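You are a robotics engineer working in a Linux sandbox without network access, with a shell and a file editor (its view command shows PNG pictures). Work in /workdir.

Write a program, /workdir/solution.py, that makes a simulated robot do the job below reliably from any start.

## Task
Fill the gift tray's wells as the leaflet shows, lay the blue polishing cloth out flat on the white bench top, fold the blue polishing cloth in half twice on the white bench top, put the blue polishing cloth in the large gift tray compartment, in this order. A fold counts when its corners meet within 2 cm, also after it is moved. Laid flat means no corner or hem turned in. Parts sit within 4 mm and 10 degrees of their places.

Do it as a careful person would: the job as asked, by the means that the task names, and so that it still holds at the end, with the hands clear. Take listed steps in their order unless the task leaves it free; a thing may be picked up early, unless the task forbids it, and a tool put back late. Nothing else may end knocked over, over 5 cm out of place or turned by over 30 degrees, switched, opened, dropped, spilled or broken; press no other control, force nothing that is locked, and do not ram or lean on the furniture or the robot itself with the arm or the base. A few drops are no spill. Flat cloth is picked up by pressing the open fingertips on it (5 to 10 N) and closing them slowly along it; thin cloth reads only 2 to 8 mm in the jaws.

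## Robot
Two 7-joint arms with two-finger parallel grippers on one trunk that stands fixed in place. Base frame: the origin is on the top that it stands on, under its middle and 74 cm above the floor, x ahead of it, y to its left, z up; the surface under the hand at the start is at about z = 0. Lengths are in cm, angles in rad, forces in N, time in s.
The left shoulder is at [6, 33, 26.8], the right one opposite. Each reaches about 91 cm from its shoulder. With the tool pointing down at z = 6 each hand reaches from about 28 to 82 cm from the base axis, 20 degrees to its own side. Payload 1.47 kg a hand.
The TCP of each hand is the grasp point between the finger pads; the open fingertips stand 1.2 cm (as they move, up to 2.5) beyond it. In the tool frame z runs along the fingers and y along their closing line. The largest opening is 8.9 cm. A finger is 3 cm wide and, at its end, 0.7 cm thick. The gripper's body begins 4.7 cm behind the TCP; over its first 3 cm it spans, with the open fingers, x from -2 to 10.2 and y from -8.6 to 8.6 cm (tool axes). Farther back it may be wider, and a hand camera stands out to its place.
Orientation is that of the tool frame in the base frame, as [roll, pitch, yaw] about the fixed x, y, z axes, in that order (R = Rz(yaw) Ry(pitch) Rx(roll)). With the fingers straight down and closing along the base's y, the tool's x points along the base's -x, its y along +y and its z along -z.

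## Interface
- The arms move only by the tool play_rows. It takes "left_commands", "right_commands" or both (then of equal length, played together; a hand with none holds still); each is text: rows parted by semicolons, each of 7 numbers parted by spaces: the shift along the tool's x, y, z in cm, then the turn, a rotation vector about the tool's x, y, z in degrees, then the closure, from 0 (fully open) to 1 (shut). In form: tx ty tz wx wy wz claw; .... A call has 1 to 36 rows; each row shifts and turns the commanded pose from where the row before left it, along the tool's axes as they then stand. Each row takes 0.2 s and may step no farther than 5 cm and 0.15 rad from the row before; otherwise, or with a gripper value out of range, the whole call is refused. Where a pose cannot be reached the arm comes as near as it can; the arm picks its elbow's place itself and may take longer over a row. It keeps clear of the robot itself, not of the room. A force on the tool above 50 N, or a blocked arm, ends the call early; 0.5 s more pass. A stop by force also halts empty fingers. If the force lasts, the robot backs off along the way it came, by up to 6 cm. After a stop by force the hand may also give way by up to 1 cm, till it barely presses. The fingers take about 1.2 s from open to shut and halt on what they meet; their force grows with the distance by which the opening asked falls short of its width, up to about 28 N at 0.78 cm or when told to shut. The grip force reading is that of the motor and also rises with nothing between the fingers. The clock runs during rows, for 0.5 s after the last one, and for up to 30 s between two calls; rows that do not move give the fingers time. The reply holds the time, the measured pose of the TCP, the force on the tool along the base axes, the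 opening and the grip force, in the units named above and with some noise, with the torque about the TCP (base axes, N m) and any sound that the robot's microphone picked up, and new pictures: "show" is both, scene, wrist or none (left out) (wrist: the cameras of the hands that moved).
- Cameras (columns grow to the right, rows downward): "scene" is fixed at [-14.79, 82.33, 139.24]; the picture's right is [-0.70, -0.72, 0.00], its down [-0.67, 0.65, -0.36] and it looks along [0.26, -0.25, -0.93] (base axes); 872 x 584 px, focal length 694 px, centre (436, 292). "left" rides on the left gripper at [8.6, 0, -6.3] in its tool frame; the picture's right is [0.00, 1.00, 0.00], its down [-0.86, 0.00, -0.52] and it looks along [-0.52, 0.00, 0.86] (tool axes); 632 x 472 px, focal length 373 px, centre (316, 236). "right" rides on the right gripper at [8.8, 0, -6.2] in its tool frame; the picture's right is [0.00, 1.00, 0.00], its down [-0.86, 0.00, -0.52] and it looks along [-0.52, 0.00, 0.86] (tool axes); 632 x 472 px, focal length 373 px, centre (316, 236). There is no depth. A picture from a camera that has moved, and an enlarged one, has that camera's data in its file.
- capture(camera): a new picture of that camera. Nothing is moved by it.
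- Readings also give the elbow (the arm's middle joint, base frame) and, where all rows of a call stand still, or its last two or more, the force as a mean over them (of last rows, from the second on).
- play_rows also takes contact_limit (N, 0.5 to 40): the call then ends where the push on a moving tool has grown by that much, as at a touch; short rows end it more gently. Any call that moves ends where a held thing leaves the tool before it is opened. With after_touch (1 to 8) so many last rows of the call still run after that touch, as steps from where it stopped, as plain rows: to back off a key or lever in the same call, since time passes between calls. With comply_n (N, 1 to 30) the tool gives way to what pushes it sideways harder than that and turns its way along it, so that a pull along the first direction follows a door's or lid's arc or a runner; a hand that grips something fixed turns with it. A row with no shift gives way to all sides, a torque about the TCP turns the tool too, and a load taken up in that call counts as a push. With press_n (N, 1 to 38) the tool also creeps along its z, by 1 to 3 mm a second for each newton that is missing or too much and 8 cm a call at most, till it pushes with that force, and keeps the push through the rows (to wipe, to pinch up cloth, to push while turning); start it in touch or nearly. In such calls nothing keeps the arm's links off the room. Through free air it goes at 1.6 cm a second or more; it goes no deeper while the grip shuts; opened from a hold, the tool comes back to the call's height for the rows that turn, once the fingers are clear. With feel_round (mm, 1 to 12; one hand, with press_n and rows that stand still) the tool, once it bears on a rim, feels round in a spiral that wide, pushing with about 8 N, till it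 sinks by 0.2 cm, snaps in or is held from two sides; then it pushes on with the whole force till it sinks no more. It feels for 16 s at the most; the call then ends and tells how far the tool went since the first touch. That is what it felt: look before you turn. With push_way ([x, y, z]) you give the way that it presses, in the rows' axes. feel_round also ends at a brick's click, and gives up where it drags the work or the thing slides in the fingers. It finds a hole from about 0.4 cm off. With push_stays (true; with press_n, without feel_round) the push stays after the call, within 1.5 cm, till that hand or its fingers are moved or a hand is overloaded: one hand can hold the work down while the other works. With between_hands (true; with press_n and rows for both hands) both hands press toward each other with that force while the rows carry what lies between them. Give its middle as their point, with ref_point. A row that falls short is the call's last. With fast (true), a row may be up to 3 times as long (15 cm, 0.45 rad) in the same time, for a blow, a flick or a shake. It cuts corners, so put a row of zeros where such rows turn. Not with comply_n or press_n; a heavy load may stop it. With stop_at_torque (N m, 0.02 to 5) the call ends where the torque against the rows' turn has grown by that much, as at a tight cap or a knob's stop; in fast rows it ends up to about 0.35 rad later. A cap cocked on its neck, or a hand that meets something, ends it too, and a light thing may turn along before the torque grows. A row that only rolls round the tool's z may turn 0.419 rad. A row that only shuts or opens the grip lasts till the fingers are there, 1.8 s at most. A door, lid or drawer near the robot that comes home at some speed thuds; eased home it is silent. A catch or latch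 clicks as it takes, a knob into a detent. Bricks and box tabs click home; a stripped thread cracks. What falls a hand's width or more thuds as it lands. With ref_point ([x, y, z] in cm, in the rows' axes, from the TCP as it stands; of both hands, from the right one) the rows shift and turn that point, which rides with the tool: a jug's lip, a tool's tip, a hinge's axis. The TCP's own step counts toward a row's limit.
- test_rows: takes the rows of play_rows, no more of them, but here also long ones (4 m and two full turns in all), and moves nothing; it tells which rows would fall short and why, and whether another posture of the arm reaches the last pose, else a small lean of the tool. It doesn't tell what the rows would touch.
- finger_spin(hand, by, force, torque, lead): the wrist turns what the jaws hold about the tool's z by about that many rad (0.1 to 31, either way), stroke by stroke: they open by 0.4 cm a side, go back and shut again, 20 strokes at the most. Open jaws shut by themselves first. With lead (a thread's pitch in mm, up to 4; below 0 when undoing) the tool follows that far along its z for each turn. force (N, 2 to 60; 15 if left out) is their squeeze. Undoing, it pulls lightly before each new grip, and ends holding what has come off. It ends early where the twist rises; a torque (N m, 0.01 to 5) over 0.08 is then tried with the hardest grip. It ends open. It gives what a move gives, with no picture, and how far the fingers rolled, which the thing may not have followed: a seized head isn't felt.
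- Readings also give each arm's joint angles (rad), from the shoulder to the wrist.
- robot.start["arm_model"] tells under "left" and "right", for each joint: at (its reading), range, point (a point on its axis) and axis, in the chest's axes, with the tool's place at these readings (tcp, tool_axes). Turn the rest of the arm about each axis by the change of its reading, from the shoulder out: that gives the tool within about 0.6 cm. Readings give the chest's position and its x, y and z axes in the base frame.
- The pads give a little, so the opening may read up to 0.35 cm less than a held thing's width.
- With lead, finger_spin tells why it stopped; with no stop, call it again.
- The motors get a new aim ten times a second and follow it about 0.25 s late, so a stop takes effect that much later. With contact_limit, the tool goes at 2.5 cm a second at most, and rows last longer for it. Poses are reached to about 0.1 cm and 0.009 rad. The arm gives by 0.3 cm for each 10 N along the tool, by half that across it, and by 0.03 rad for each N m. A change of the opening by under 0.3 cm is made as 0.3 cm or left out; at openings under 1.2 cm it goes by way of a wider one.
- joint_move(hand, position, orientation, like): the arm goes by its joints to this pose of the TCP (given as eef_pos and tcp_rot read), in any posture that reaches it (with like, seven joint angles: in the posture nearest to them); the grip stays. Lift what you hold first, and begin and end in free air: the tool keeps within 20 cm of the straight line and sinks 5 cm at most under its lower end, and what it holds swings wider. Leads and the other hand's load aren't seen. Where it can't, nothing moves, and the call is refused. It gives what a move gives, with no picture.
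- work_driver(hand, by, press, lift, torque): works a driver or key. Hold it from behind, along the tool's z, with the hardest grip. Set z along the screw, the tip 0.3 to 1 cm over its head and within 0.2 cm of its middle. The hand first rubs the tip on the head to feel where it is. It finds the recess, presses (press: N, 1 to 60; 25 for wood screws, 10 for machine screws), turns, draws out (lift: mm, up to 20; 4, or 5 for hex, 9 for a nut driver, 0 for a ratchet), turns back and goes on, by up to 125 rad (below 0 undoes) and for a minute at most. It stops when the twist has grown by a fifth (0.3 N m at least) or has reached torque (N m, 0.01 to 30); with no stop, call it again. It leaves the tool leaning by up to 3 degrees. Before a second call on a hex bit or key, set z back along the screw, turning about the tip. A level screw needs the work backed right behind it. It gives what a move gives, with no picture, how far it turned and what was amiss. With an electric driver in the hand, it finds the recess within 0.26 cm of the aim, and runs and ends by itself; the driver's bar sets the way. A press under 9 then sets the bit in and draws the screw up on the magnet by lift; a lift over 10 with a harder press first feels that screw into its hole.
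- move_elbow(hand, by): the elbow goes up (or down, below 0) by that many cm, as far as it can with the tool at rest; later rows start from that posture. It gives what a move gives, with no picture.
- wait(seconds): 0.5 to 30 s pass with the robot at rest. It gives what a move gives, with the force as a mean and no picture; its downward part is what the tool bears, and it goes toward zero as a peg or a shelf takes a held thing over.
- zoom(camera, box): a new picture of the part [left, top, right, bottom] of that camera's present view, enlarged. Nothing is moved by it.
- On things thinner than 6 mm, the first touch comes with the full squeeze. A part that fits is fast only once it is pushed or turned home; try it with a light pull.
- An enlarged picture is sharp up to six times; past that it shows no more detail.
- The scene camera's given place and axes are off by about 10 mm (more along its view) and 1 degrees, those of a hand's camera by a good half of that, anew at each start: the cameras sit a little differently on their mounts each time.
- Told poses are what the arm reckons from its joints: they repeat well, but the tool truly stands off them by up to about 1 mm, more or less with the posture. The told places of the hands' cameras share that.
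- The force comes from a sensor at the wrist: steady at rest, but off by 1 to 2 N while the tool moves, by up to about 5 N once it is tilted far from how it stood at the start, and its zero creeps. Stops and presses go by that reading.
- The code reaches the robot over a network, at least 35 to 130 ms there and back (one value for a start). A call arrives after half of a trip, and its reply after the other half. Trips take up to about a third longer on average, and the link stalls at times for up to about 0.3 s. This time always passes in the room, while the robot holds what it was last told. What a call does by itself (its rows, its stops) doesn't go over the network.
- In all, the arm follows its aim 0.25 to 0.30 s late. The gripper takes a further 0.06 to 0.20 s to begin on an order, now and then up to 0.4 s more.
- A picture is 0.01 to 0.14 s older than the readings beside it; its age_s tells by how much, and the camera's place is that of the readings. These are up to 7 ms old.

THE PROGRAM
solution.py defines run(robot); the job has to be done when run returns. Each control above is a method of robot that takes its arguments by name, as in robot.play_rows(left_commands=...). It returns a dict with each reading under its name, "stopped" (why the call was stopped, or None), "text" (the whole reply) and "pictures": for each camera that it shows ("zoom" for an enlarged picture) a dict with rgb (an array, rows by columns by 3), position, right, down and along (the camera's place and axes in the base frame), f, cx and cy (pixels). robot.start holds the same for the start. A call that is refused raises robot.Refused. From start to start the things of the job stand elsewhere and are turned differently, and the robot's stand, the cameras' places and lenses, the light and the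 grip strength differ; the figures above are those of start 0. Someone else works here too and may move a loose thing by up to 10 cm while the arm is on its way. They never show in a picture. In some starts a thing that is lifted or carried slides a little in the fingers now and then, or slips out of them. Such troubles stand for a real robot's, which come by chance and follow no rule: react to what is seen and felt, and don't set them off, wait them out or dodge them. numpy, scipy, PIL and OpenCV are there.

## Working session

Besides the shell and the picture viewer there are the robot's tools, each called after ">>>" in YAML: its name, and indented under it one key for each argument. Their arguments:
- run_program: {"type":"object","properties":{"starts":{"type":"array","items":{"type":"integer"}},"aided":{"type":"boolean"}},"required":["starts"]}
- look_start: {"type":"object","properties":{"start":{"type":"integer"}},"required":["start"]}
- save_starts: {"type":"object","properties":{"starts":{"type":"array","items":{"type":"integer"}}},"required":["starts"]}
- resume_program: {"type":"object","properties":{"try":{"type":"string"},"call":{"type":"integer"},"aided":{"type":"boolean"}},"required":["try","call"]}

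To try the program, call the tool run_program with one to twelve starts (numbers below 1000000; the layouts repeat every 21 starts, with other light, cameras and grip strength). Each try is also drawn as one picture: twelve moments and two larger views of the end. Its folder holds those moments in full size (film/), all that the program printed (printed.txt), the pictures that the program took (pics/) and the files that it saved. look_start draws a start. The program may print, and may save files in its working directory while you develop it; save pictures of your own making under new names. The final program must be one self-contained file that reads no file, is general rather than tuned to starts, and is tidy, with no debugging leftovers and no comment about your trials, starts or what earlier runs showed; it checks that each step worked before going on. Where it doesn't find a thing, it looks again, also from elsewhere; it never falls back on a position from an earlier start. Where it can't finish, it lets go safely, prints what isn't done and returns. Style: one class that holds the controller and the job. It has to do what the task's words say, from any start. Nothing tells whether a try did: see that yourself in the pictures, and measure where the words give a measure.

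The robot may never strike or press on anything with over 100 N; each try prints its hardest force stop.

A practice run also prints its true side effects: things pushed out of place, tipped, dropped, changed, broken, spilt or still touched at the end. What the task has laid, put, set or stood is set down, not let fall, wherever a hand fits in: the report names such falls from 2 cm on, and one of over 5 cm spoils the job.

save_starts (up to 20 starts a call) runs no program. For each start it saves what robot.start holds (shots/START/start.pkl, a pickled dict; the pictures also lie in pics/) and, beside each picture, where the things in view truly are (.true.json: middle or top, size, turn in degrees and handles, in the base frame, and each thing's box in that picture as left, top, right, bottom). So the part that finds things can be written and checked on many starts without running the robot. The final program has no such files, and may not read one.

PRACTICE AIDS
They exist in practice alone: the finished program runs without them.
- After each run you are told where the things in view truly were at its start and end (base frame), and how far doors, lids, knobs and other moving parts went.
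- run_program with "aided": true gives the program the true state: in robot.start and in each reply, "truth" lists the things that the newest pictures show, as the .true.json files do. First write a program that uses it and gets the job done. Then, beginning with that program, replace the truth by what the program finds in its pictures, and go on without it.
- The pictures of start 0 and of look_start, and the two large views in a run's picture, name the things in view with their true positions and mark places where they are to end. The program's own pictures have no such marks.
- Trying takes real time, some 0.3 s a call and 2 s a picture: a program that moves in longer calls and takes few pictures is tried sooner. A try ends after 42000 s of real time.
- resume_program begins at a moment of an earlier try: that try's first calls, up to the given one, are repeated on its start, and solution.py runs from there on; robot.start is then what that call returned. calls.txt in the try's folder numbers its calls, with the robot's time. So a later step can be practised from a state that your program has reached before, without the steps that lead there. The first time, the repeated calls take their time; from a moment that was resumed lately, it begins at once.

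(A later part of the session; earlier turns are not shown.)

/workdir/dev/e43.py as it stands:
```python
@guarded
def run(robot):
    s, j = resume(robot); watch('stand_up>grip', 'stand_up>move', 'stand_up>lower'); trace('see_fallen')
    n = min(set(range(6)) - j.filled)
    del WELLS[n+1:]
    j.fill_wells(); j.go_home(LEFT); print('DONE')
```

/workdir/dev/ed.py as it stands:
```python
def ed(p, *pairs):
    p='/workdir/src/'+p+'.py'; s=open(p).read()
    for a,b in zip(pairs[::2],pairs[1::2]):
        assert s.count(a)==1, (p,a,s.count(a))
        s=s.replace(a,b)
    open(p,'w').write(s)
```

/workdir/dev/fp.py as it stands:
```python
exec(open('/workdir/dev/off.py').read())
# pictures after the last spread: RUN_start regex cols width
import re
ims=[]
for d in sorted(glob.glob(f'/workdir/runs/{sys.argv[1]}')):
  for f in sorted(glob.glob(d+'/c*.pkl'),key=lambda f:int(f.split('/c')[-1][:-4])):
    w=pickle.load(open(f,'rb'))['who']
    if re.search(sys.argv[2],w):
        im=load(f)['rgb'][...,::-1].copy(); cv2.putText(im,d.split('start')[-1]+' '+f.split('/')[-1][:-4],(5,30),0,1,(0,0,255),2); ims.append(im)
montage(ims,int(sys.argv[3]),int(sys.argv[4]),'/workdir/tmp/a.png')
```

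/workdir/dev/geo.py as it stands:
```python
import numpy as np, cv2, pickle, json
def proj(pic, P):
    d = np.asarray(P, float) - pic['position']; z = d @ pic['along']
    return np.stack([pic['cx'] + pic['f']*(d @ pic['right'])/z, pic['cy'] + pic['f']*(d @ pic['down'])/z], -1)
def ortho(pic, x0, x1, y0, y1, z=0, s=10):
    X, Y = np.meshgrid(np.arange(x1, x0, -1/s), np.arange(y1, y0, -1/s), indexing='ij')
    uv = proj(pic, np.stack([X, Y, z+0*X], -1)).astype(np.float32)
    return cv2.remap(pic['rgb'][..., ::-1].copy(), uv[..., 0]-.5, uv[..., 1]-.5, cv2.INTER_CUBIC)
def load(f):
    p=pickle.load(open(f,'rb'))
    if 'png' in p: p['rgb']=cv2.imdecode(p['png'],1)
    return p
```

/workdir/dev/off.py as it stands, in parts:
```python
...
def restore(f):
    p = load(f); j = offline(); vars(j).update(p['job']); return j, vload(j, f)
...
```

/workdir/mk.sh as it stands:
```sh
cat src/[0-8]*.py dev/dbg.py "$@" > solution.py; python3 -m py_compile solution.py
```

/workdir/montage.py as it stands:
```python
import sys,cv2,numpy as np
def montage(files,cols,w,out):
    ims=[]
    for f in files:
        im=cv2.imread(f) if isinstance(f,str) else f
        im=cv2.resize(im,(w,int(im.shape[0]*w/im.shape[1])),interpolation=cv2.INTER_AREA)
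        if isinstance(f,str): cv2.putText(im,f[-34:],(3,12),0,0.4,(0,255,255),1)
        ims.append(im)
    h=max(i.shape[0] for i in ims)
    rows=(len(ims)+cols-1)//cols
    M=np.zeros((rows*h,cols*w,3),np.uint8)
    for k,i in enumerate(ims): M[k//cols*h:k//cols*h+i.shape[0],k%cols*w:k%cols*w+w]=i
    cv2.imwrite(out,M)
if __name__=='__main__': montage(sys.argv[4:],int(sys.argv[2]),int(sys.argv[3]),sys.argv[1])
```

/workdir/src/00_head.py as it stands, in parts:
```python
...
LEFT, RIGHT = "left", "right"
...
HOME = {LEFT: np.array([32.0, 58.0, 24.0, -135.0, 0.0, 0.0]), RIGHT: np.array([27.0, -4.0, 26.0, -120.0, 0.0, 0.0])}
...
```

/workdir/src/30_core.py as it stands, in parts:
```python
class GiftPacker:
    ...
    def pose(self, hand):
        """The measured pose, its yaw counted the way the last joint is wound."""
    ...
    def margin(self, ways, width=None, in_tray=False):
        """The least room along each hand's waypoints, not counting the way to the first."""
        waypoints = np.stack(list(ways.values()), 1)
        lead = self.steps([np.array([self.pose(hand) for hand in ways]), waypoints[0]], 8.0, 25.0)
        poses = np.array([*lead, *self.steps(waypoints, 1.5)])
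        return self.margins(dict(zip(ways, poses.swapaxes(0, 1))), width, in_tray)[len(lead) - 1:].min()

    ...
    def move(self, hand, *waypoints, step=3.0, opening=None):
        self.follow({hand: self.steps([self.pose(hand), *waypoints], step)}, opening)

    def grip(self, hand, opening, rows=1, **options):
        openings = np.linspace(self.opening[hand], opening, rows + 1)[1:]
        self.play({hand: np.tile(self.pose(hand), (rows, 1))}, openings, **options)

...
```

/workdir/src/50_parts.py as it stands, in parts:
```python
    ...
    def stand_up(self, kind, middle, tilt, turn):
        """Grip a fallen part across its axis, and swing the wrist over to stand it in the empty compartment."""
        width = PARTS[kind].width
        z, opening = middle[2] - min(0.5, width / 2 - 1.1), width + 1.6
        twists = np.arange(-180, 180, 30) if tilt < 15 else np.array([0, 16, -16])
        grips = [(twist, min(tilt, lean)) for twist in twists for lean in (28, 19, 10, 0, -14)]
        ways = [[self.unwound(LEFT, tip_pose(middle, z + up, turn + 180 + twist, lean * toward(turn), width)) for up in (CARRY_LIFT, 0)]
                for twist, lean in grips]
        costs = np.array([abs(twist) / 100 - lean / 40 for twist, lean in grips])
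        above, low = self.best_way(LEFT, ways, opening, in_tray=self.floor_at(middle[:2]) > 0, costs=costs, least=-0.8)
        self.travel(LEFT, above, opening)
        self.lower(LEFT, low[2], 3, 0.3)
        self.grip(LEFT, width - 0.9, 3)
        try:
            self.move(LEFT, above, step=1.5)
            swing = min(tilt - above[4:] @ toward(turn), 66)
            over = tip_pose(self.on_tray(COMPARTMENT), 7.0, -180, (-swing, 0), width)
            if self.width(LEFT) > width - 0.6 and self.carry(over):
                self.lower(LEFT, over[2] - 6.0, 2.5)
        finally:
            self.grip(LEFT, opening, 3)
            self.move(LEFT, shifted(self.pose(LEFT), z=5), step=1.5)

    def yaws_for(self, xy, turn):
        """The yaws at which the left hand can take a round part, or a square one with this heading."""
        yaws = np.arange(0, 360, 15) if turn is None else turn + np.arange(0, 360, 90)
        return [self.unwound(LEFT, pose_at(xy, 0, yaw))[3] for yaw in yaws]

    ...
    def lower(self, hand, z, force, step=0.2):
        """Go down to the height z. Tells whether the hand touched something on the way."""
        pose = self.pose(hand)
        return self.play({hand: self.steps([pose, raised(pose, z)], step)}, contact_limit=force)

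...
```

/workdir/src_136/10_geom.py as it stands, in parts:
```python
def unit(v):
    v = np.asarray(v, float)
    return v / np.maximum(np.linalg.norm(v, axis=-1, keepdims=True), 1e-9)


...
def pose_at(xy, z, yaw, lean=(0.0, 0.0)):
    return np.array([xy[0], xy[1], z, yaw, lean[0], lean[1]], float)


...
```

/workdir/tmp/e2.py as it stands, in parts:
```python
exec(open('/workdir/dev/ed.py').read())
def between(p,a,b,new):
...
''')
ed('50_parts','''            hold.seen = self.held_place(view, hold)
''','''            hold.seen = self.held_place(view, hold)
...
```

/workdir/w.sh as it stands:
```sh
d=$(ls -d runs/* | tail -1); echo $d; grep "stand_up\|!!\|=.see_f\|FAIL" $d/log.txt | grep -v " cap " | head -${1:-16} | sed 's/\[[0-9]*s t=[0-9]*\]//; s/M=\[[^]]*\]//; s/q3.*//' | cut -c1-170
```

```bash
cd /workdir; sh w.sh
```

```text
runs/140_start1
   = see_fallen [[32.16 59.28  1.22] 88.38 137.10] 
#23  stand_up>travel>move l [ 31.62  59.86   8.   -42.89 -14.    12.96] z=8.0 F=[0.3 0.3 0.2]  w=4.15,g=0.1 
#24  approach>seek>stand_up>lower l [ 31.64  59.89   5.58 -42.78 -13.94  12.94] z=5.58 F=[0.5 0.3 0.7]  w=4.15,g=0.1 
#26  approach>seek>stand_up>grip l [ 31.58  59.82   5.61 -42.8  -13.86  13.03] z=5.61 F=[0.  0.3 0.1]  w=1.68,g=0.0 
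#28  seek>stand_up>move l [ 31.51  59.83   7.95 -43.28 -13.83  12.9 ] z=7.95 F=[0.3 0.3 0.4]  w=1.68,g=0.0 
#30  approach>seek>stand_up>grip l [ 31.55  59.82   7.96 -43.26 -13.91  12.81] z=7.96 F=[0.2 0.2 0.2]  w=4.15,g=0.1 
#32  seek>stand_up>move l [ 31.48  59.83  13.   -43.26 -13.91  12.81] z=13.0 F=[ 0.  -0.2  0.2]  w=4.15,g=0.0 
   = see_fallen [[32.66 59.81  1.22] 88.44 137.39] 
#56  stand_up>travel>move l [ 32.06  60.42   7.97 -42.7  -14.16  12.95] z=7.97 F=[0.3 0.  0.4]  w=4.24,g=0.0 
#57  approach>seek>stand_up>lower l [ 32.09  60.45   5.45 -42.59 -14.11  12.85] z=5.45 F=[0.1 0.3 0.7]  w=4.24,g=0.0 
#59  approach>seek>stand_up>grip l [ 32.05  60.36   5.43 -42.68 -13.9   12.47] z=5.43 F=[0.5 0.2 0.7]  w=1.76,g=0.1 
#61  seek>stand_up>move l [ 32.    60.41   8.03 -42.6  -14.07  12.89] z=8.03 F=[0.4 0.  0. ]  w=1.76,g=0.0 
#63  approach>seek>stand_up>grip l [ 32.    60.44   8.05 -42.6  -14.07  12.89] z=8.05 F=[0.6 0.3 0.1]  w=4.24,g=0.0 
#65  seek>stand_up>move l [ 32.07  60.41  13.08 -42.59 -14.11  12.85] z=13.08 F=[0.1 0.2 0.1]  w=4.24,g=0.1 
   = see_fallen [[33.13 60.33  1.2 ] 87.57 137.42] 
#90  stand_up>travel>move l [ 32.53  60.94   7.99 -42.55 -14.14  12.56] z=7.99 F=[-0.1 -0.2  0.2]  w=4.2,g=0.0 
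```

>>> resume_program:
  try: "105_start78"
  call: 216
  aided: true

```text
start 78: the program ran to its end; ended at 412 s after 70 calls; force stops 0; side effects: none; picture: runs/141_start78/film.png
truly, at the start (base frame, cm): gift tray middle [16.4, 70.4, 1.1], turned -87.0 degrees; napkin ring middle [34.5, 51.3, 1.4], turned -61.0 degrees; thimble middle [36.1, 44.8, 1.4], turned -70.0 degrees; napkin ring middle [38.1, 69.9, 1.4], turned -86.0 degrees; pill pot middle [26.1, 32.1, 1.6], turned -68.0 degrees; polish phial middle [37.9, 59.2, 2.6], turned -89.0 degrees; brooch mount middle [9.2, 94.3, 1.3], turned -89.0 degrees; blue polishing cloth middle [19.5, 44.7, 1.6], its own corners [[13.7, 49.4, 0.1], [9.6, 43.4, 1.0], [29.2, 41.0, 0.1], [22.7, 53.4, 0.1]], 26% lying open; white bench top top [29.6, 19.2, 0.0], turned -90.0 degrees; large gift tray compartment top [10.1, 70.1, 0.4], turned -87.0 degrees; yellow t-shirt middle [19.9, -7.1, 3.2], its own corners (two of the hem, then the upper outer ends) [[12.0, -7.5, 0.1], [19.2, -6.7, 0.1], [24.8, -16.9, 0.1], [14.4, 0.6, 0.1]], the middle of its top edge [28.3, -9.3, 0.5], 20% lying open
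truly, at the end (base frame, cm): gift tray middle [16.4, 70.4, 1.1], turned -87.0 degrees; napkin ring middle [22.7, 77.2, 1.9], turned -71.0 degrees; thimble middle [22.9, 70.7, 1.9], turned -71.0 degrees; napkin ring middle [23.2, 64.4, 1.9], turned -143.0 degrees; pill pot middle [28.7, 77.5, 2.1], turned 157.0 degrees; polish phial middle [29.0, 71.0, 3.1], turned -89.0 degrees; brooch mount middle [29.4, 64.7, 1.8], turned -87.0 degrees; blue polishing cloth middle [19.5, 44.7, 1.6], its own corners [[13.7, 49.4, 0.1], [9.6, 43.4, 1.0], [29.2, 41.0, 0.1], [22.7, 53.4, 0.1]], 26% lying open; white bench top top [29.6, 19.2, 0.0], turned -90.0 degrees; yellow t-shirt middle [19.9, -7.1, 3.2], its own corners (two of the hem, then the upper outer ends) [[12.0, -7.5, 0.1], [19.2, -6.7, 0.1], [24.8, -16.9, 0.1], [14.4, 0.6, 0.1]], the middle of its top edge [28.3, -9.3, 0.5], 20% lying open; leaflet middle [52.1, 72.1, 13.3], turned -88.0 degrees
DONE
```

```bash
cd /workdir; sh w.sh
```

```text
runs/141_start78
   = see_fallen [[21.11 63.08  3.46] 7.58 90.49] 
#23  stand_up>travel>move l [ 21.14  63.32   9.87 -89.6    0.15   7.34] z=9.87 F=[-0.1 -0.2  0.1]  w=5.6,g=0.0 
#24  approach>seek>stand_up>lower l [ 21.14  63.42   5.41 -89.49   0.14   7.34] z=5.41 F=[ 0.  -0.3  0.1]  w=5.6,g=0.0 
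#26  approach>seek>stand_up>grip l [ 21.15  63.43   5.41 -89.49   0.14   7.34] z=5.41 F=[-0.1 -0.5  0.5]  w=3.96,g=25.3 
#28  seek>stand_up>move l [ 21.16  63.36   9.91 -89.53  -0.04   7.68] z=9.91 F=[-0.1 -0.2 -0.4]  w=3.96,g=25.5 
#30  approach>seek>stand_up>carry l [  10.09   70.17    9.43 -180.     -0.      0.09] z=9.43 F=[ 0.1 -0.3 -0.3]  w=3.96,g=24.9 
#31  approach>seek>stand_up>lower l [  10.08   70.12    3.98 -179.89   -0.      0.09] z=3.98 F=[-0.2 -0.8  0.6]  w=3.96,g=25.2 
#33  approach>seek>stand_up>grip l [  10.08   70.13    3.97 -179.89   -0.      0.09] z=3.97 F=[ 0.  -0.2  0. ]  w=5.6,g=0.1 
#35  seek>stand_up>move l [  10.07   70.15    8.99 -179.89   -0.      0.09] z=8.99 F=[-0.1 -0.1 -0.2]  w=5.6,g=0.0 
```

```bash
cd /workdir; grep "stand_up>lower\|!!\|=.see_f\|FAIL" runs/140_start1/log.txt | grep -v " cap " | sed 's/\[[0-9]*s t=[0-9]*\]//; s/M=\[[^]]*\]//; s/q3.*//' | cut -c1-170;  python3 dev/fp.py 140_start1 'stand_up>(lower|grip)' 6 280
```

```text
   = see_fallen [[32.16 59.28  1.22] 88.38 137.10] 
#24  approach>seek>stand_up>lower l [ 31.64  59.89   5.58 -42.78 -13.94  12.94] z=5.58 F=[0.5 0.3 0.7]  w=4.15,g=0.1 
   = see_fallen [[32.66 59.81  1.22] 88.44 137.39] 
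#57  approach>seek>stand_up>lower l [ 32.09  60.45   5.45 -42.59 -14.11  12.85] z=5.45 F=[0.1 0.3 0.7]  w=4.24,g=0.0 
   = see_fallen [[33.13 60.33  1.2 ] 87.57 137.42] 
#91  approach>seek>stand_up>lower l [ 32.57  60.92   5.25 -42.46 -14.08  12.62] z=5.25 F=[0.1 0.  0.9]  w=4.2,g=0.1 
    !! RAISE no fallen phial lies there pick_up>approach>seek>see_fallen
   = see_fallen [[34.81 61.99  1.24] 89.73 134.76] 
#134  approach>seek>stand_up>lower l [ 34.3   62.59   4.41 -45.14 -13.24  13.9 ] z=4.41 F=[ 0.3 -0.1  0.4]  w=4.15,g=0.4 
#141  approach>seek>stand_up>lower l [  5.73  76.18   3.28 179.59 -65.6    0.16] z=3.28 F=[-0.3  0.6 -0.1]  w=2.35,g=16.0 
```

View /workdir/tmp/a.png

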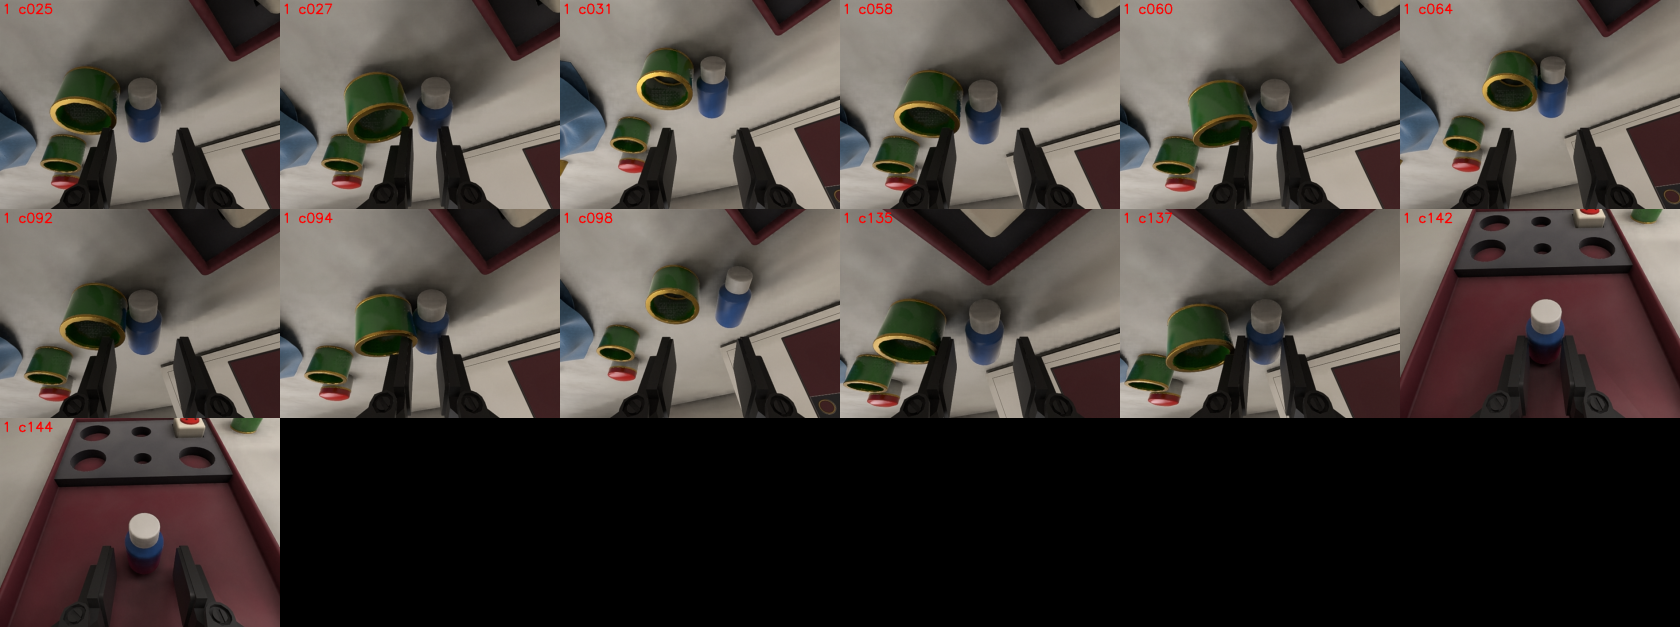

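```bash
cd /workdir; cat > tmp/e1.py <<'E'
exec(open('dev/ed.py').read())
ed('50_parts','''        self.lower(LEFT, low[2], 3, 0.3)
        self.grip(LEFT, width - 0.9, 3)
''','''        self.lower(LEFT, low[2], 3, 0.3)
        if self.pose(LEFT)[2] > low[2] + 1.2:  # a finger has met a neighbour, and pushes that aside
            self.grip(LEFT, opening + 2.8, 3)
            return self.move(LEFT, above)
        self.grip(LEFT, width - 0.9, 3)
''','width / 2 - 1.1), width + 1.6','width / 2 - 1.1), width + 1.4')
E
python3 tmp/e1.py;  sh mk.sh dev/state.py dev/e43.py; sed -i 's/"stand_up\\|/"stand_up>lower\\|/' w.sh; cat w.sh
```

```text
d=$(ls -d runs/* | tail -1); echo $d; grep "stand_up>lower\|!!\|=.see_f\|FAIL" $d/log.txt | grep -v " cap " | head -${1:-16} | sed 's/\[[0-9]*s t=[0-9]*\]//; s/M=\[[^]]*\]//; s/q3.*//' | cut -c1-170
```

>>> resume_program:
  try: "102_start1"
  call: 84
  aided: true

```text
start 1: the program ran to its end; ended at 492 s after 236 calls; force stops 0; side effects: none; picture: runs/142_start1/film.png
truly, at the start (base frame, cm): gift tray middle [14.2, 76.0, 1.1], turned -89.0 degrees; napkin ring middle [31.1, 48.4, 1.4], turned -72.0 degrees; thimble middle [28.2, 27.5, 1.4], turned -91.0 degrees; napkin ring middle [27.9, 58.0, 1.4], turned -84.0 degrees; pill pot middle [35.2, 41.5, 1.6], turned -100.0 degrees; polish phial middle [37.7, 49.7, 2.6], turned -80.0 degrees; brooch mount middle [17.9, 93.6, 1.3], turned -98.0 degrees; blue polishing cloth middle [19.5, 44.7, 1.6], its own corners [[13.6, 49.4, 0.1], [9.6, 43.4, 1.0], [29.2, 41.0, 0.1], [22.7, 53.4, 0.1]], 26% lying open; white bench top top [29.6, 19.2, 0.0], turned -90.0 degrees; large gift tray compartment top [8.0, 75.9, 0.4], turned -89.0 degrees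; yellow t-shirt middle [19.9, -7.1, 3.2], its own corners (two of the hem, then the upper outer ends) [[12.0, -7.5, 0.1], [19.2, -6.7, 0.1], [24.8, -16.9, 0.1], [14.4, 0.6, 0.1]], the middle of its top edge [28.3, -9.3, 0.5], 20% lying open
truly, at the end (base frame, cm): gift tray middle [14.2, 76.0, 1.1], turned -89.0 degrees; napkin ring middle [31.1, 48.4, 1.4], turned -72.0 degrees; thimble middle [28.2, 27.5, 1.4], turned -91.0 degrees; napkin ring middle [28.1, 58.0, 1.4], turned -84.0 degrees; pill pot middle [35.2, 41.5, 1.6], turned -100.0 degrees; polish phial middle [31.4, 59.9, 1.3], turned -132.0 degrees; brooch mount middle [27.1, 69.8, 1.8], turned -89.0 degrees; blue polishing cloth middle [19.5, 44.7, 1.6], its own corners [[13.6, 49.4, 0.1], [9.6, 43.4, 1.0], [29.2, 41.0, 0.1], [22.7, 53.4, 0.1]], 26% lying open; white bench top top [29.6, 19.2, 0.0], turned -90.0 degrees; large gift tray compartment top [8.0, 75.9, 0.4], turned -89.0 degrees; yellow t-shirt middle [19.9, -7.1, 3.2], its own corners (two of the hem, then the upper outer ends) [[12.0, -7.5, 0.1], [19.2, -6.7, 0.1], [24.8, -16.9, 0.1], [14.4, 0.6, 0.1]], the middle of its top edge [28.3, -9.3, 0.5], 20% lying open; leaflet middle [52.2, 75.8, 13.3], turned -93.0 degrees
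FAIL RuntimeError('no upright phial was found')
```

```bash
cd /workdir; sh w.sh
```

```text
runs/142_start1
   = see_fallen [[32.15 59.28  1.24] 87.91 137.37] 
#24  approach>seek>stand_up>lower l [ 31.58  59.81   5.59 -42.36 -14.03  12.67] z=5.59 F=[0.6 0.2 1. ]  w=3.96,g=0.6 
   = see_fallen [[32.15 59.28  1.22] 88.19 137.21] 
#53  approach>seek>stand_up>lower l [ 31.54  59.84   5.58 -42.65 -13.67  12.47] z=5.58 F=[-0.2  0.4  0.9]  w=3.96,g=0.3 
   = see_fallen [[32.15 59.27  1.23] 89.33 137.16] 
#82  approach>seek>stand_up>lower l [ 31.55  59.85   5.6  -42.73 -14.    13.05] z=5.6 F=[0.4 0.  0.8]  w=3.96,g=0.1 
   = see_fallen [[32.15 59.28  1.24] 88.75 137.09] 
#124  approach>seek>stand_up>lower l [ 31.58  59.9    5.55 -42.66 -13.7   13.04] z=5.55 F=[0.3 0.4 1. ]  w=4.0,g=0.0 
    !! RAISE no fallen phial lies there pick_up>approach>seek>see_fallen
   = see_fallen [[32.16 59.27  1.23] 87.19 136.65] 
#163  approach>seek>stand_up>lower l [ 31.62  59.81   5.56 -43.14 -13.78  13.03] z=5.56 F=[-0.3  0.6  0.9]  w=3.96,g=0.3 
   = see_fallen [[32.15 59.28  1.23] 88.43 137.41] 
#192  approach>seek>stand_up>lower l [ 31.58  59.87   5.55 -42.66 -14.14  12.98] z=5.55 F=[0.2 0.  1. ]  w=4.04,g=0.6 
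   = see_fallen [[32.14 59.26  1.26] 87.77 137.32] 
#221  approach>seek>stand_up>lower l [ 31.58  59.79   5.54 -42.57 -14.19  12.76] z=5.54 F=[0.1 0.2 0.5]  w=4.04,g=0.0 
    !! RAISE no upright phial was found run>fill_wells>pick_up>approach>seek
```

>>> resume_program:
  try: "096_start60"
  call: 155
  aided: true

```text
start 60: the program ran to its end; ended at 344 s after 60 calls; force stops 0; side effects: none; picture: runs/143_start60/film.png
truly, at the start (base frame, cm): gift tray middle [14.7, 68.6, 1.1], turned -81.0 degrees; napkin ring middle [48.5, 38.5, 1.4], turned -78.0 degrees; thimble middle [37.7, 27.0, 1.4], turned -66.0 degrees; napkin ring middle [36.2, 68.7, 1.4], turned -73.0 degrees; pill pot middle [38.9, 44.3, 1.6], turned -122.0 degrees; polish phial middle [30.5, 49.9, 2.6], turned -78.0 degrees; brooch mount middle [13.7, 90.0, 1.3], turned -102.0 degrees; blue polishing cloth middle [19.5, 44.7, 1.6], its own corners [[13.7, 49.4, 0.1], [9.6, 43.4, 1.0], [29.2, 41.0, 0.1], [22.7, 53.4, 0.1]], 26% lying open; white bench top top [29.6, 19.2, 0.0], turned -90.0 degrees; large gift tray compartment top [8.5, 67.6, 0.4], turned -81.0 degrees; yellow t-shirt middle [19.9, -7.1, 3.2], its own corners (two of the hem, then the upper outer ends) [[12.0, -7.5, 0.1], [19.2, -6.7, 0.1], [24.8, -16.9, 0.1], [14.4, 0.6, 0.1]], the middle of its top edge [28.3, -9.3, 0.5], 20% lying open
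truly, at the end (base frame, cm): gift tray middle [14.8, 68.6, 1.1], turned -81.0 degrees; napkin ring middle [48.6, 33.9, 1.9], turned 16.0 degrees; thimble middle [21.2, 69.6, 1.9], turned -66.0 degrees; napkin ring middle [20.3, 76.0, 1.9], turned -103.0 degrees; pill pot middle [26.3, 76.9, 2.1], turned 133.0 degrees; polish phial middle [27.3, 70.7, 3.1], turned -71.0 degrees; brooch mount middle [28.3, 64.3, 1.8], turned -81.0 degrees; blue polishing cloth middle [19.5, 44.7, 1.6], its own corners [[13.7, 49.4, 0.1], [9.6, 43.4, 1.0], [29.2, 41.0, 0.1], [22.7, 53.4, 0.1]], 26% lying open; white bench top top [29.6, 19.2, 0.0], turned -90.0 degrees; large gift tray compartment top [8.6, 67.7, 0.4], turned -81.0 degrees; yellow t-shirt middle [19.9, -7.1, 3.2], its own corners (two of the hem, then the upper outer ends) [[12.0, -7.5, 0.1], [19.2, -6.7, 0.1], [24.8, -16.9, 0.1], [14.4, 0.6, 0.1]], the middle of its top edge [28.3, -9.3, 0.5], 20% lying open; leaflet middle [50.6, 73.0, 13.3], turned -89.0 degrees
FAIL RuntimeError('no upright ring was found')
```

```bash
cd /workdir; sh w.sh; python3 - <<'E'
import glob,pickle
for f in sorted(glob.glob('/workdir/runs/101_start64/c*.pkl')):
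    p=pickle.load(open(f,'rb'))
    for t in p['truth'] or []:
        if 'pill' in t['name'] and f[-7:-4]>'075': print(f[-8:],t)
E
```

```text
runs/143_start60
    !! RAISE no fallen ring lies there pick_up>approach>seek>see_fallen
    !! RAISE no fallen ring lies there pick_up>approach>seek>see_fallen
    !! RAISE no fallen ring lies there pick_up>approach>seek>see_fallen
    !! RAISE no fallen ring lies there pick_up>approach>seek>see_fallen
    !! RAISE no fallen ring lies there pick_up>approach>seek>see_fallen
    !! RAISE no upright ring was found run>fill_wells>pick_up>approach>seek
FAIL Traceback (most recent call last):
c080.pkl {'name': 'pill pot', 'centre': [35.2, 41.5, 1.6], 'size': [4.0, 4.0, 3.1], 'yaw': -100.0, 'tilt': 0, 'foot_top_z': [0.0, 3.1]}
```

```bash
cd /workdir; grep -c "cap.*see_fallen" runs/143_start60/log.txt; cat > tmp/t38.py <<'E'
exec(open('/workdir/dev/off.py').read())
j,v=restore('runs/143_start60/c009.pkl')
for xy in np.array([[48.6,33.9],[45,25],[10,97],[46,70],[20,30]]):
  print(xy)
  for z,lean in [(13,(-8,0)),(9,(-22,10)),(9,25*unit(HOME[LEFT][:2]-xy))]:
    print('  ',[(round(yaw),round(j.margin({LEFT:[pose_at(xy,z,yaw,lean)]*2}),1)) for yaw in sorted(j.yaws_for(xy,0))])
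E
python3 tmp/t38.py | sed 's/np.float64//g'
```

```text
0Traceback (most recent call last):
  File "/workdir/tmp/t38.py", line 2, in <module>
    j,v=restore('runs/143_start60/c009.pkl')
        ~~~~~~~^^^^^^^^^^^^^^^^^^^^^^^^^^^^^
  File "<string>", line 15, in restore
  File "/workdir/dev/geo.py", line 10, in load
    p=pickle.load(open(f,'rb'))
                  ~~~~^^^^^^^^
FileNotFoundError: [Errno 2] No such file or directory: 'runs/143_start60/c009.pkl'
```

```bash
cd /workdir; head -12 runs/143_start60/log.txt | cut -c1-120; sed -i 's/c009/c010/' tmp/t38.py; python3 tmp/t38.py | sed 's/np.float64//g'
```

```text
#1 [2s t=236] go_home>travel>move l [  32.03   57.9    23.98 -135.14    0.06    0.19] z=23.98 F=[-0.1 -0.1  0. ] M=[ 2. 
#2 [5s t=241] look_from>travel>move l [ 21.94  70.01  31.94   0.04 -22.4   -0.1 ] z=31.94 F=[0.1 0.3 0.5] M=[-6.  5. -4.
#4 cap left pick_up>approach>seek>survey>look_from>look
#5 [8s t=245] look_from>travel>move l [ 32.02  51.98  33.94 -89.69   0.19 -18.1 ] z=33.94 F=[-0.3 -0.1 -1. ] M=[ 3. -4. 
#7 cap left pick_up>approach>seek>survey>look_from>look
#8 [11s t=249] look_from>travel>move l [ 20.03  83.14  33.93 -90.07   0.18 -17.65] z=33.93 F=[-0.2  0.3 -0.8] M=[-1. -4.
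#10 cap left pick_up>approach>seek>survey>look_from>look
TRAY [14.72 68.44  8.75]
    !! RAISE no fallen ring lies there pick_up>approach>seek>see_fallen
#11 [15s t=254] go_home>travel>move l [  31.95   58.08   24.09 -134.91   -0.31    0.15] z=24.09 F=[ 0.  -0.4 -0.2] M=[ 4
#12 [18s t=258] look_from>travel>move l [ 17.07  61.05  32.15  -0.04 -21.72   0.04] z=32.15 F=[-0.1  0.5  0.5] M=[-9.  1
#14 cap left pick_up>approach>seek>survey>look_from>look
[48.6 33.9]
   [(-270, (-3.2)), (-180, (-3.5)), (-90, (-4.0)), (0, (-5.0))]
   [(-270, (4.0)), (-180, (4.1)), (-90, (4.0)), (0, (4.0))]
   [(-270, (4.3)), (-180, (4.4)), (-90, (3.7)), (0, (4.4))]
[45. 25.]
   [(-360, (-13.9)), (-270, (-13.9)), (-180, (-13.9)), (-90, (-13.9))]
   [(-360, (-5.0)), (-270, (2.6)), (-180, (2.6)), (-90, (2.6))]
   [(-360, (-10.3)), (-270, (1.5)), (-180, (1.5)), (-90, (1.4))]
[10. 97.]
   [(-270, (-3.1)), (-180, (-2.6)), (-90, (-6.4)), (0, (-2.6))]
   [(-270, (-4.6)), (-180, (-3.5)), (-90, (-7.7)), (0, (-3.5))]
   [(-270, (4.0)), (-180, (-0.0)), (-90, (-2.6)), (0, (-0.0))]
[46. 70.]
   [(-270, (-3.0)), (-180, (-4.0)), (-90, (-3.0)), (0, (-0.2))]
   [(-270, (-4.3)), (-180, (-3.4)), (-90, (-4.3)), (0, (-2.5))]
   [(-270, (-4.4)), (-180, (-3.9)), (-90, (-4.4)), (0, (-2.3))]
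[20. 30.]
   [(-360, (-5.5)), (-270, (-2.0)), (-180, (-1.4)), (-90, (-2.2))]
   [(-360, (-22.2)), (-270, (-24.9)), (-180, (-20.0)), (-90, (-11.4))]
   [(-360, (-5.3)), (-270, (-0.9)), (-180, (-0.3)), (-90, (-1.0))]
```

```bash
cd /workdir && ls && wc -l src/*.py && cp -r src src_144 && cat mk.sh && cat src/00_head.py
```

```text
__pycache__
dev
l.sh
mk.sh
montage.py
n.sh
pics
runs
s.sh
shots
solution.py
src
src_077
src_078
src_091
src_094
src_096
src_100
src_101
src_105
src_117
src_125
src_136
start0
tab.py
tmp
v.sh
w.sh
   78 src/00_head.py
  126 src/10_geom.py
  306 src/20_vis.py
  205 src/30_core.py
  100 src/40_look.py
  256 src/50_parts.py
  361 src/60_cloth.py
  147 src/70_fold.py
   41 src/80_job.py
 1620 total
cat src/[0-8]*.py dev/dbg.py "$@" > solution.py; python3 -m py_compile solution.py
"""Pack a gift set: seat six parts in the tray, then spread, fold and stow the cloth.

Lengths are in cm and angles in degrees. A hand pose is the vector
[x, y, z, yaw, lean_x, lean_y]: yaw is the heading that the hand's camera looks along,
and lean is the way and the angle by which the wrist leans from upright.
"""
from contextlib import contextmanager, suppress
from types import SimpleNamespace

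import cv2
import numpy as np
from scipy.optimize import least_squares
from scipy.spatial.transform import Rotation

STEPS = ["filling the wells", "laying the cloth out flat", "folding it twice", "putting it in the large compartment"]

# The robot.
LEFT, RIGHT = "left", "right"
OTHER = {LEFT: RIGHT, RIGHT: LEFT}
SHOULDER = {LEFT: np.array([6.0, 33.0, 26.8]), RIGHT: np.array([6.0, -33.0, 26.8])}
LINKS = np.array([[0, 0, 0], [0, 0, 0], [0, 0, 29.3], [5.25, 0, 0], [-7.75, 0, 34.26], [0, 0, 0], [-7.6, 0, 9.7], [0, 0, 14.98]])
JOINT_SENSE = {LEFT: np.array([-1, 1, -1, 1, -1, 1, -1]), RIGHT: np.ones(7)}
JOINT_RANGE = np.array([[-3.0, -2.0, -3.0, 0.6, -3.0, -1.6, -2.9], [3.0, 2.0, 3.0, 3.15, 3.0, 3.0, 2.9]])
ARM_SPHERES = [  # link, centre in that link's frame, radius
    [3, 0, -2, 0, 7.5], [3, -7.75, -2, 1.3, 6.0], [3, -7.75, 0, 8.3, 5.2], [3, -7.75, 0, 12, 5.0],
    [4, 0, 0, -19, 5.0], [4, 0, -1, -16, 4.8], [4, 0, -2, -13, 4.8], [4, 0, -3.5, -10, 4.7], [4, 0, -5, -7, 4.6],
    [4, 0, -5, -3.5, 4.6], [4, 0, -5, 0, 4.6], [5, 0, 0, 0, 4.8], [5, -3.8, 0, 0, 4.6],
    [7, 0, 0, -27, 4.4], [7, 0, 0, -23.5, 4.4], [7, 0, 0, -20, 4.4], [7, 0, 0, -16, 4.4],
    [7, 0, -2, -11, 4.0], [7, 0, 2, -11, 4.0], [7, 5.5, 0, -10, 1.5], [7, 8.7, 0, -6.3, 2.3], [7, 10, 0, -8.4, 2.4]]
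OPEN = 8.9

# The fixed room: walls and the window sill that overhangs the bench.
BACK_WALL_X, SIDE_WALL_Y, FRONT_EDGE_X = 63.6, 103.0, -4.4
SILL = np.array([[42.0, -200.0, 36.3], [70.0, 29.7, 39.6]])

# The leaflet's dark drawings, as [leftward, up its slope] from the middle of its foot.
LEAFLET_SLOPE = np.array([0.454, 0.0, 0.891])
LEAFLET_DRAWINGS = np.array([[[11.5, 12.9], [4.4, 11.0], [8.5, 1.5], [15.8, 4.0]],
                             [[-6.8, 11.7], [-13.1, 11.7], [-13.1, 1.3], [-6.8, 1.3]],
                             [[14.3, 24.2], [8.7, 22.8], [12.2, 14.6], [17.8, 16.2]]])

# The tray, in its own frame: x points from the large compartment to the wells.
TRAY_HALF, TRAY_RIM, FOAM_TOP, TRAY_FLOOR = np.array([16.25, 10.0]), 2.2, 1.52, 0.45
COMPARTMENT, FOAM_FROM = np.array([-6.25, 0.0]), 3.2

# The leaflet's plan in the order of its steps: the part, its well's middle and half its width.
WELLS = [SimpleNamespace(kind=kind, xy=np.array(xy), half=half) for kind, xy, half in [
    ("brooch", (12.7, -6.4), 1.87), ("phial", (12.7, 0.0), 1.37), ("pot", (12.7, 6.4), 2.1),
    ("thimble", (6.6, 0.0), 1.04), ("ring", (6.6, 6.4), 2.1), ("ring", (6.6, -6.4), 2.1)]]

# Each part's size, and the [z, radius] outlines of its coloured piece and of the rest, where that may bound the colour.
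PARTS = {kind: SimpleNamespace(width=width, height=height, profile=profile, rest=rest) for kind, width, height, profile, rest in [
    ("brooch", 3.6, 2.5, [[2.38, 1.2], [2.53, 1.11]], None),
    ("phial", 2.6, 5.2, [[0.0, 1.05], [3.2, 1.27]], [[3.82, 0.92], [5.1, 0.95]]),
    ("pot", 4.0, 3.1, [[2.0, 1.87], [2.58, 1.95]], None),
    ("thimble", 2.0, 2.7, [[-0.2, 0.84], [2.3, 0.82]], None),
    ("ring", 4.0, 2.8, [[2.52, 2.01], [2.6, 2.01]], [[0.05, 2.0], [2.6, 2.01]])]}
SILHOUETTES = {"thimble": [[0.0, 1.0], [0.35, 1.0], [2.3, 0.83], [2.7, 0.55]],
               "phial": [[0.05, 1.27], [3.2, 1.3], [3.8, 0.8]],
               "ring": [[0.0, 2.0], [2.7, 2.0]]}
GRASP_HEIGHT, CARRY_LIFT = 1.2, 4.6

# Where the hands wait and look from, and how far aside they go to look again.
HOME = {LEFT: np.array([32.0, 58.0, 24.0, -135.0, 0.0, 0.0]), RIGHT: np.array([27.0, -4.0, 26.0, -120.0, 0.0, 0.0])}
PARKED = np.array([30.0, -30.0, 24.0, -150.0, 0.0, 0.0])
SURVEY_POSES = [[22, 70, 32, 0, -22, 0], [32, 52, 34, -90, 0, -18], [20, 83, 34, -90, 0, -18]]
NUDGES = [(0.0, 0.0), (-5.0, -9.0), (6.0, -3.0)]

# The cloth is worked in the lane: the strip of bench, as [x, y, heading], that both hands reach.
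CLOTH_SIDE = 28.7
FOLD_GRIPS = [12.8, 11.2]  # how far from the flat cloth's middle the hands pinch it, and where they try next
FLAT_TOLERANCES = np.interp(range(28), [0, 18, 27], [0.65, 0.8, 1.3])  # what a flat corner may lack, in each round of spreading
FOLD_TOLERANCES = [1.5, 1.7, 2.0, 2.3, 2.6]  # how far apart its folded corners may look, in each go at the cloth
FOLD_ALLOWANCE = np.array([0.42, -0.4])  # the upper corners are aimed this far off, since they settle and creep the other way
LANE = np.array([34.7, 25.0, -24.0])
SIDE = {LEFT: 1, RIGHT: -1}
LOOKOUTS = {LEFT: [[32, 22, 44, -114, -9, -19], [41, 38, 44, -114, -7, -15], [24, 62, 40, -90, 0, -16], [8, 72, 40, -90, 0, 0]],
            RIGHT: [[29, 23, 28, -90, 0, -10], [29, 12, 26, -255, 0, 0]]}
```

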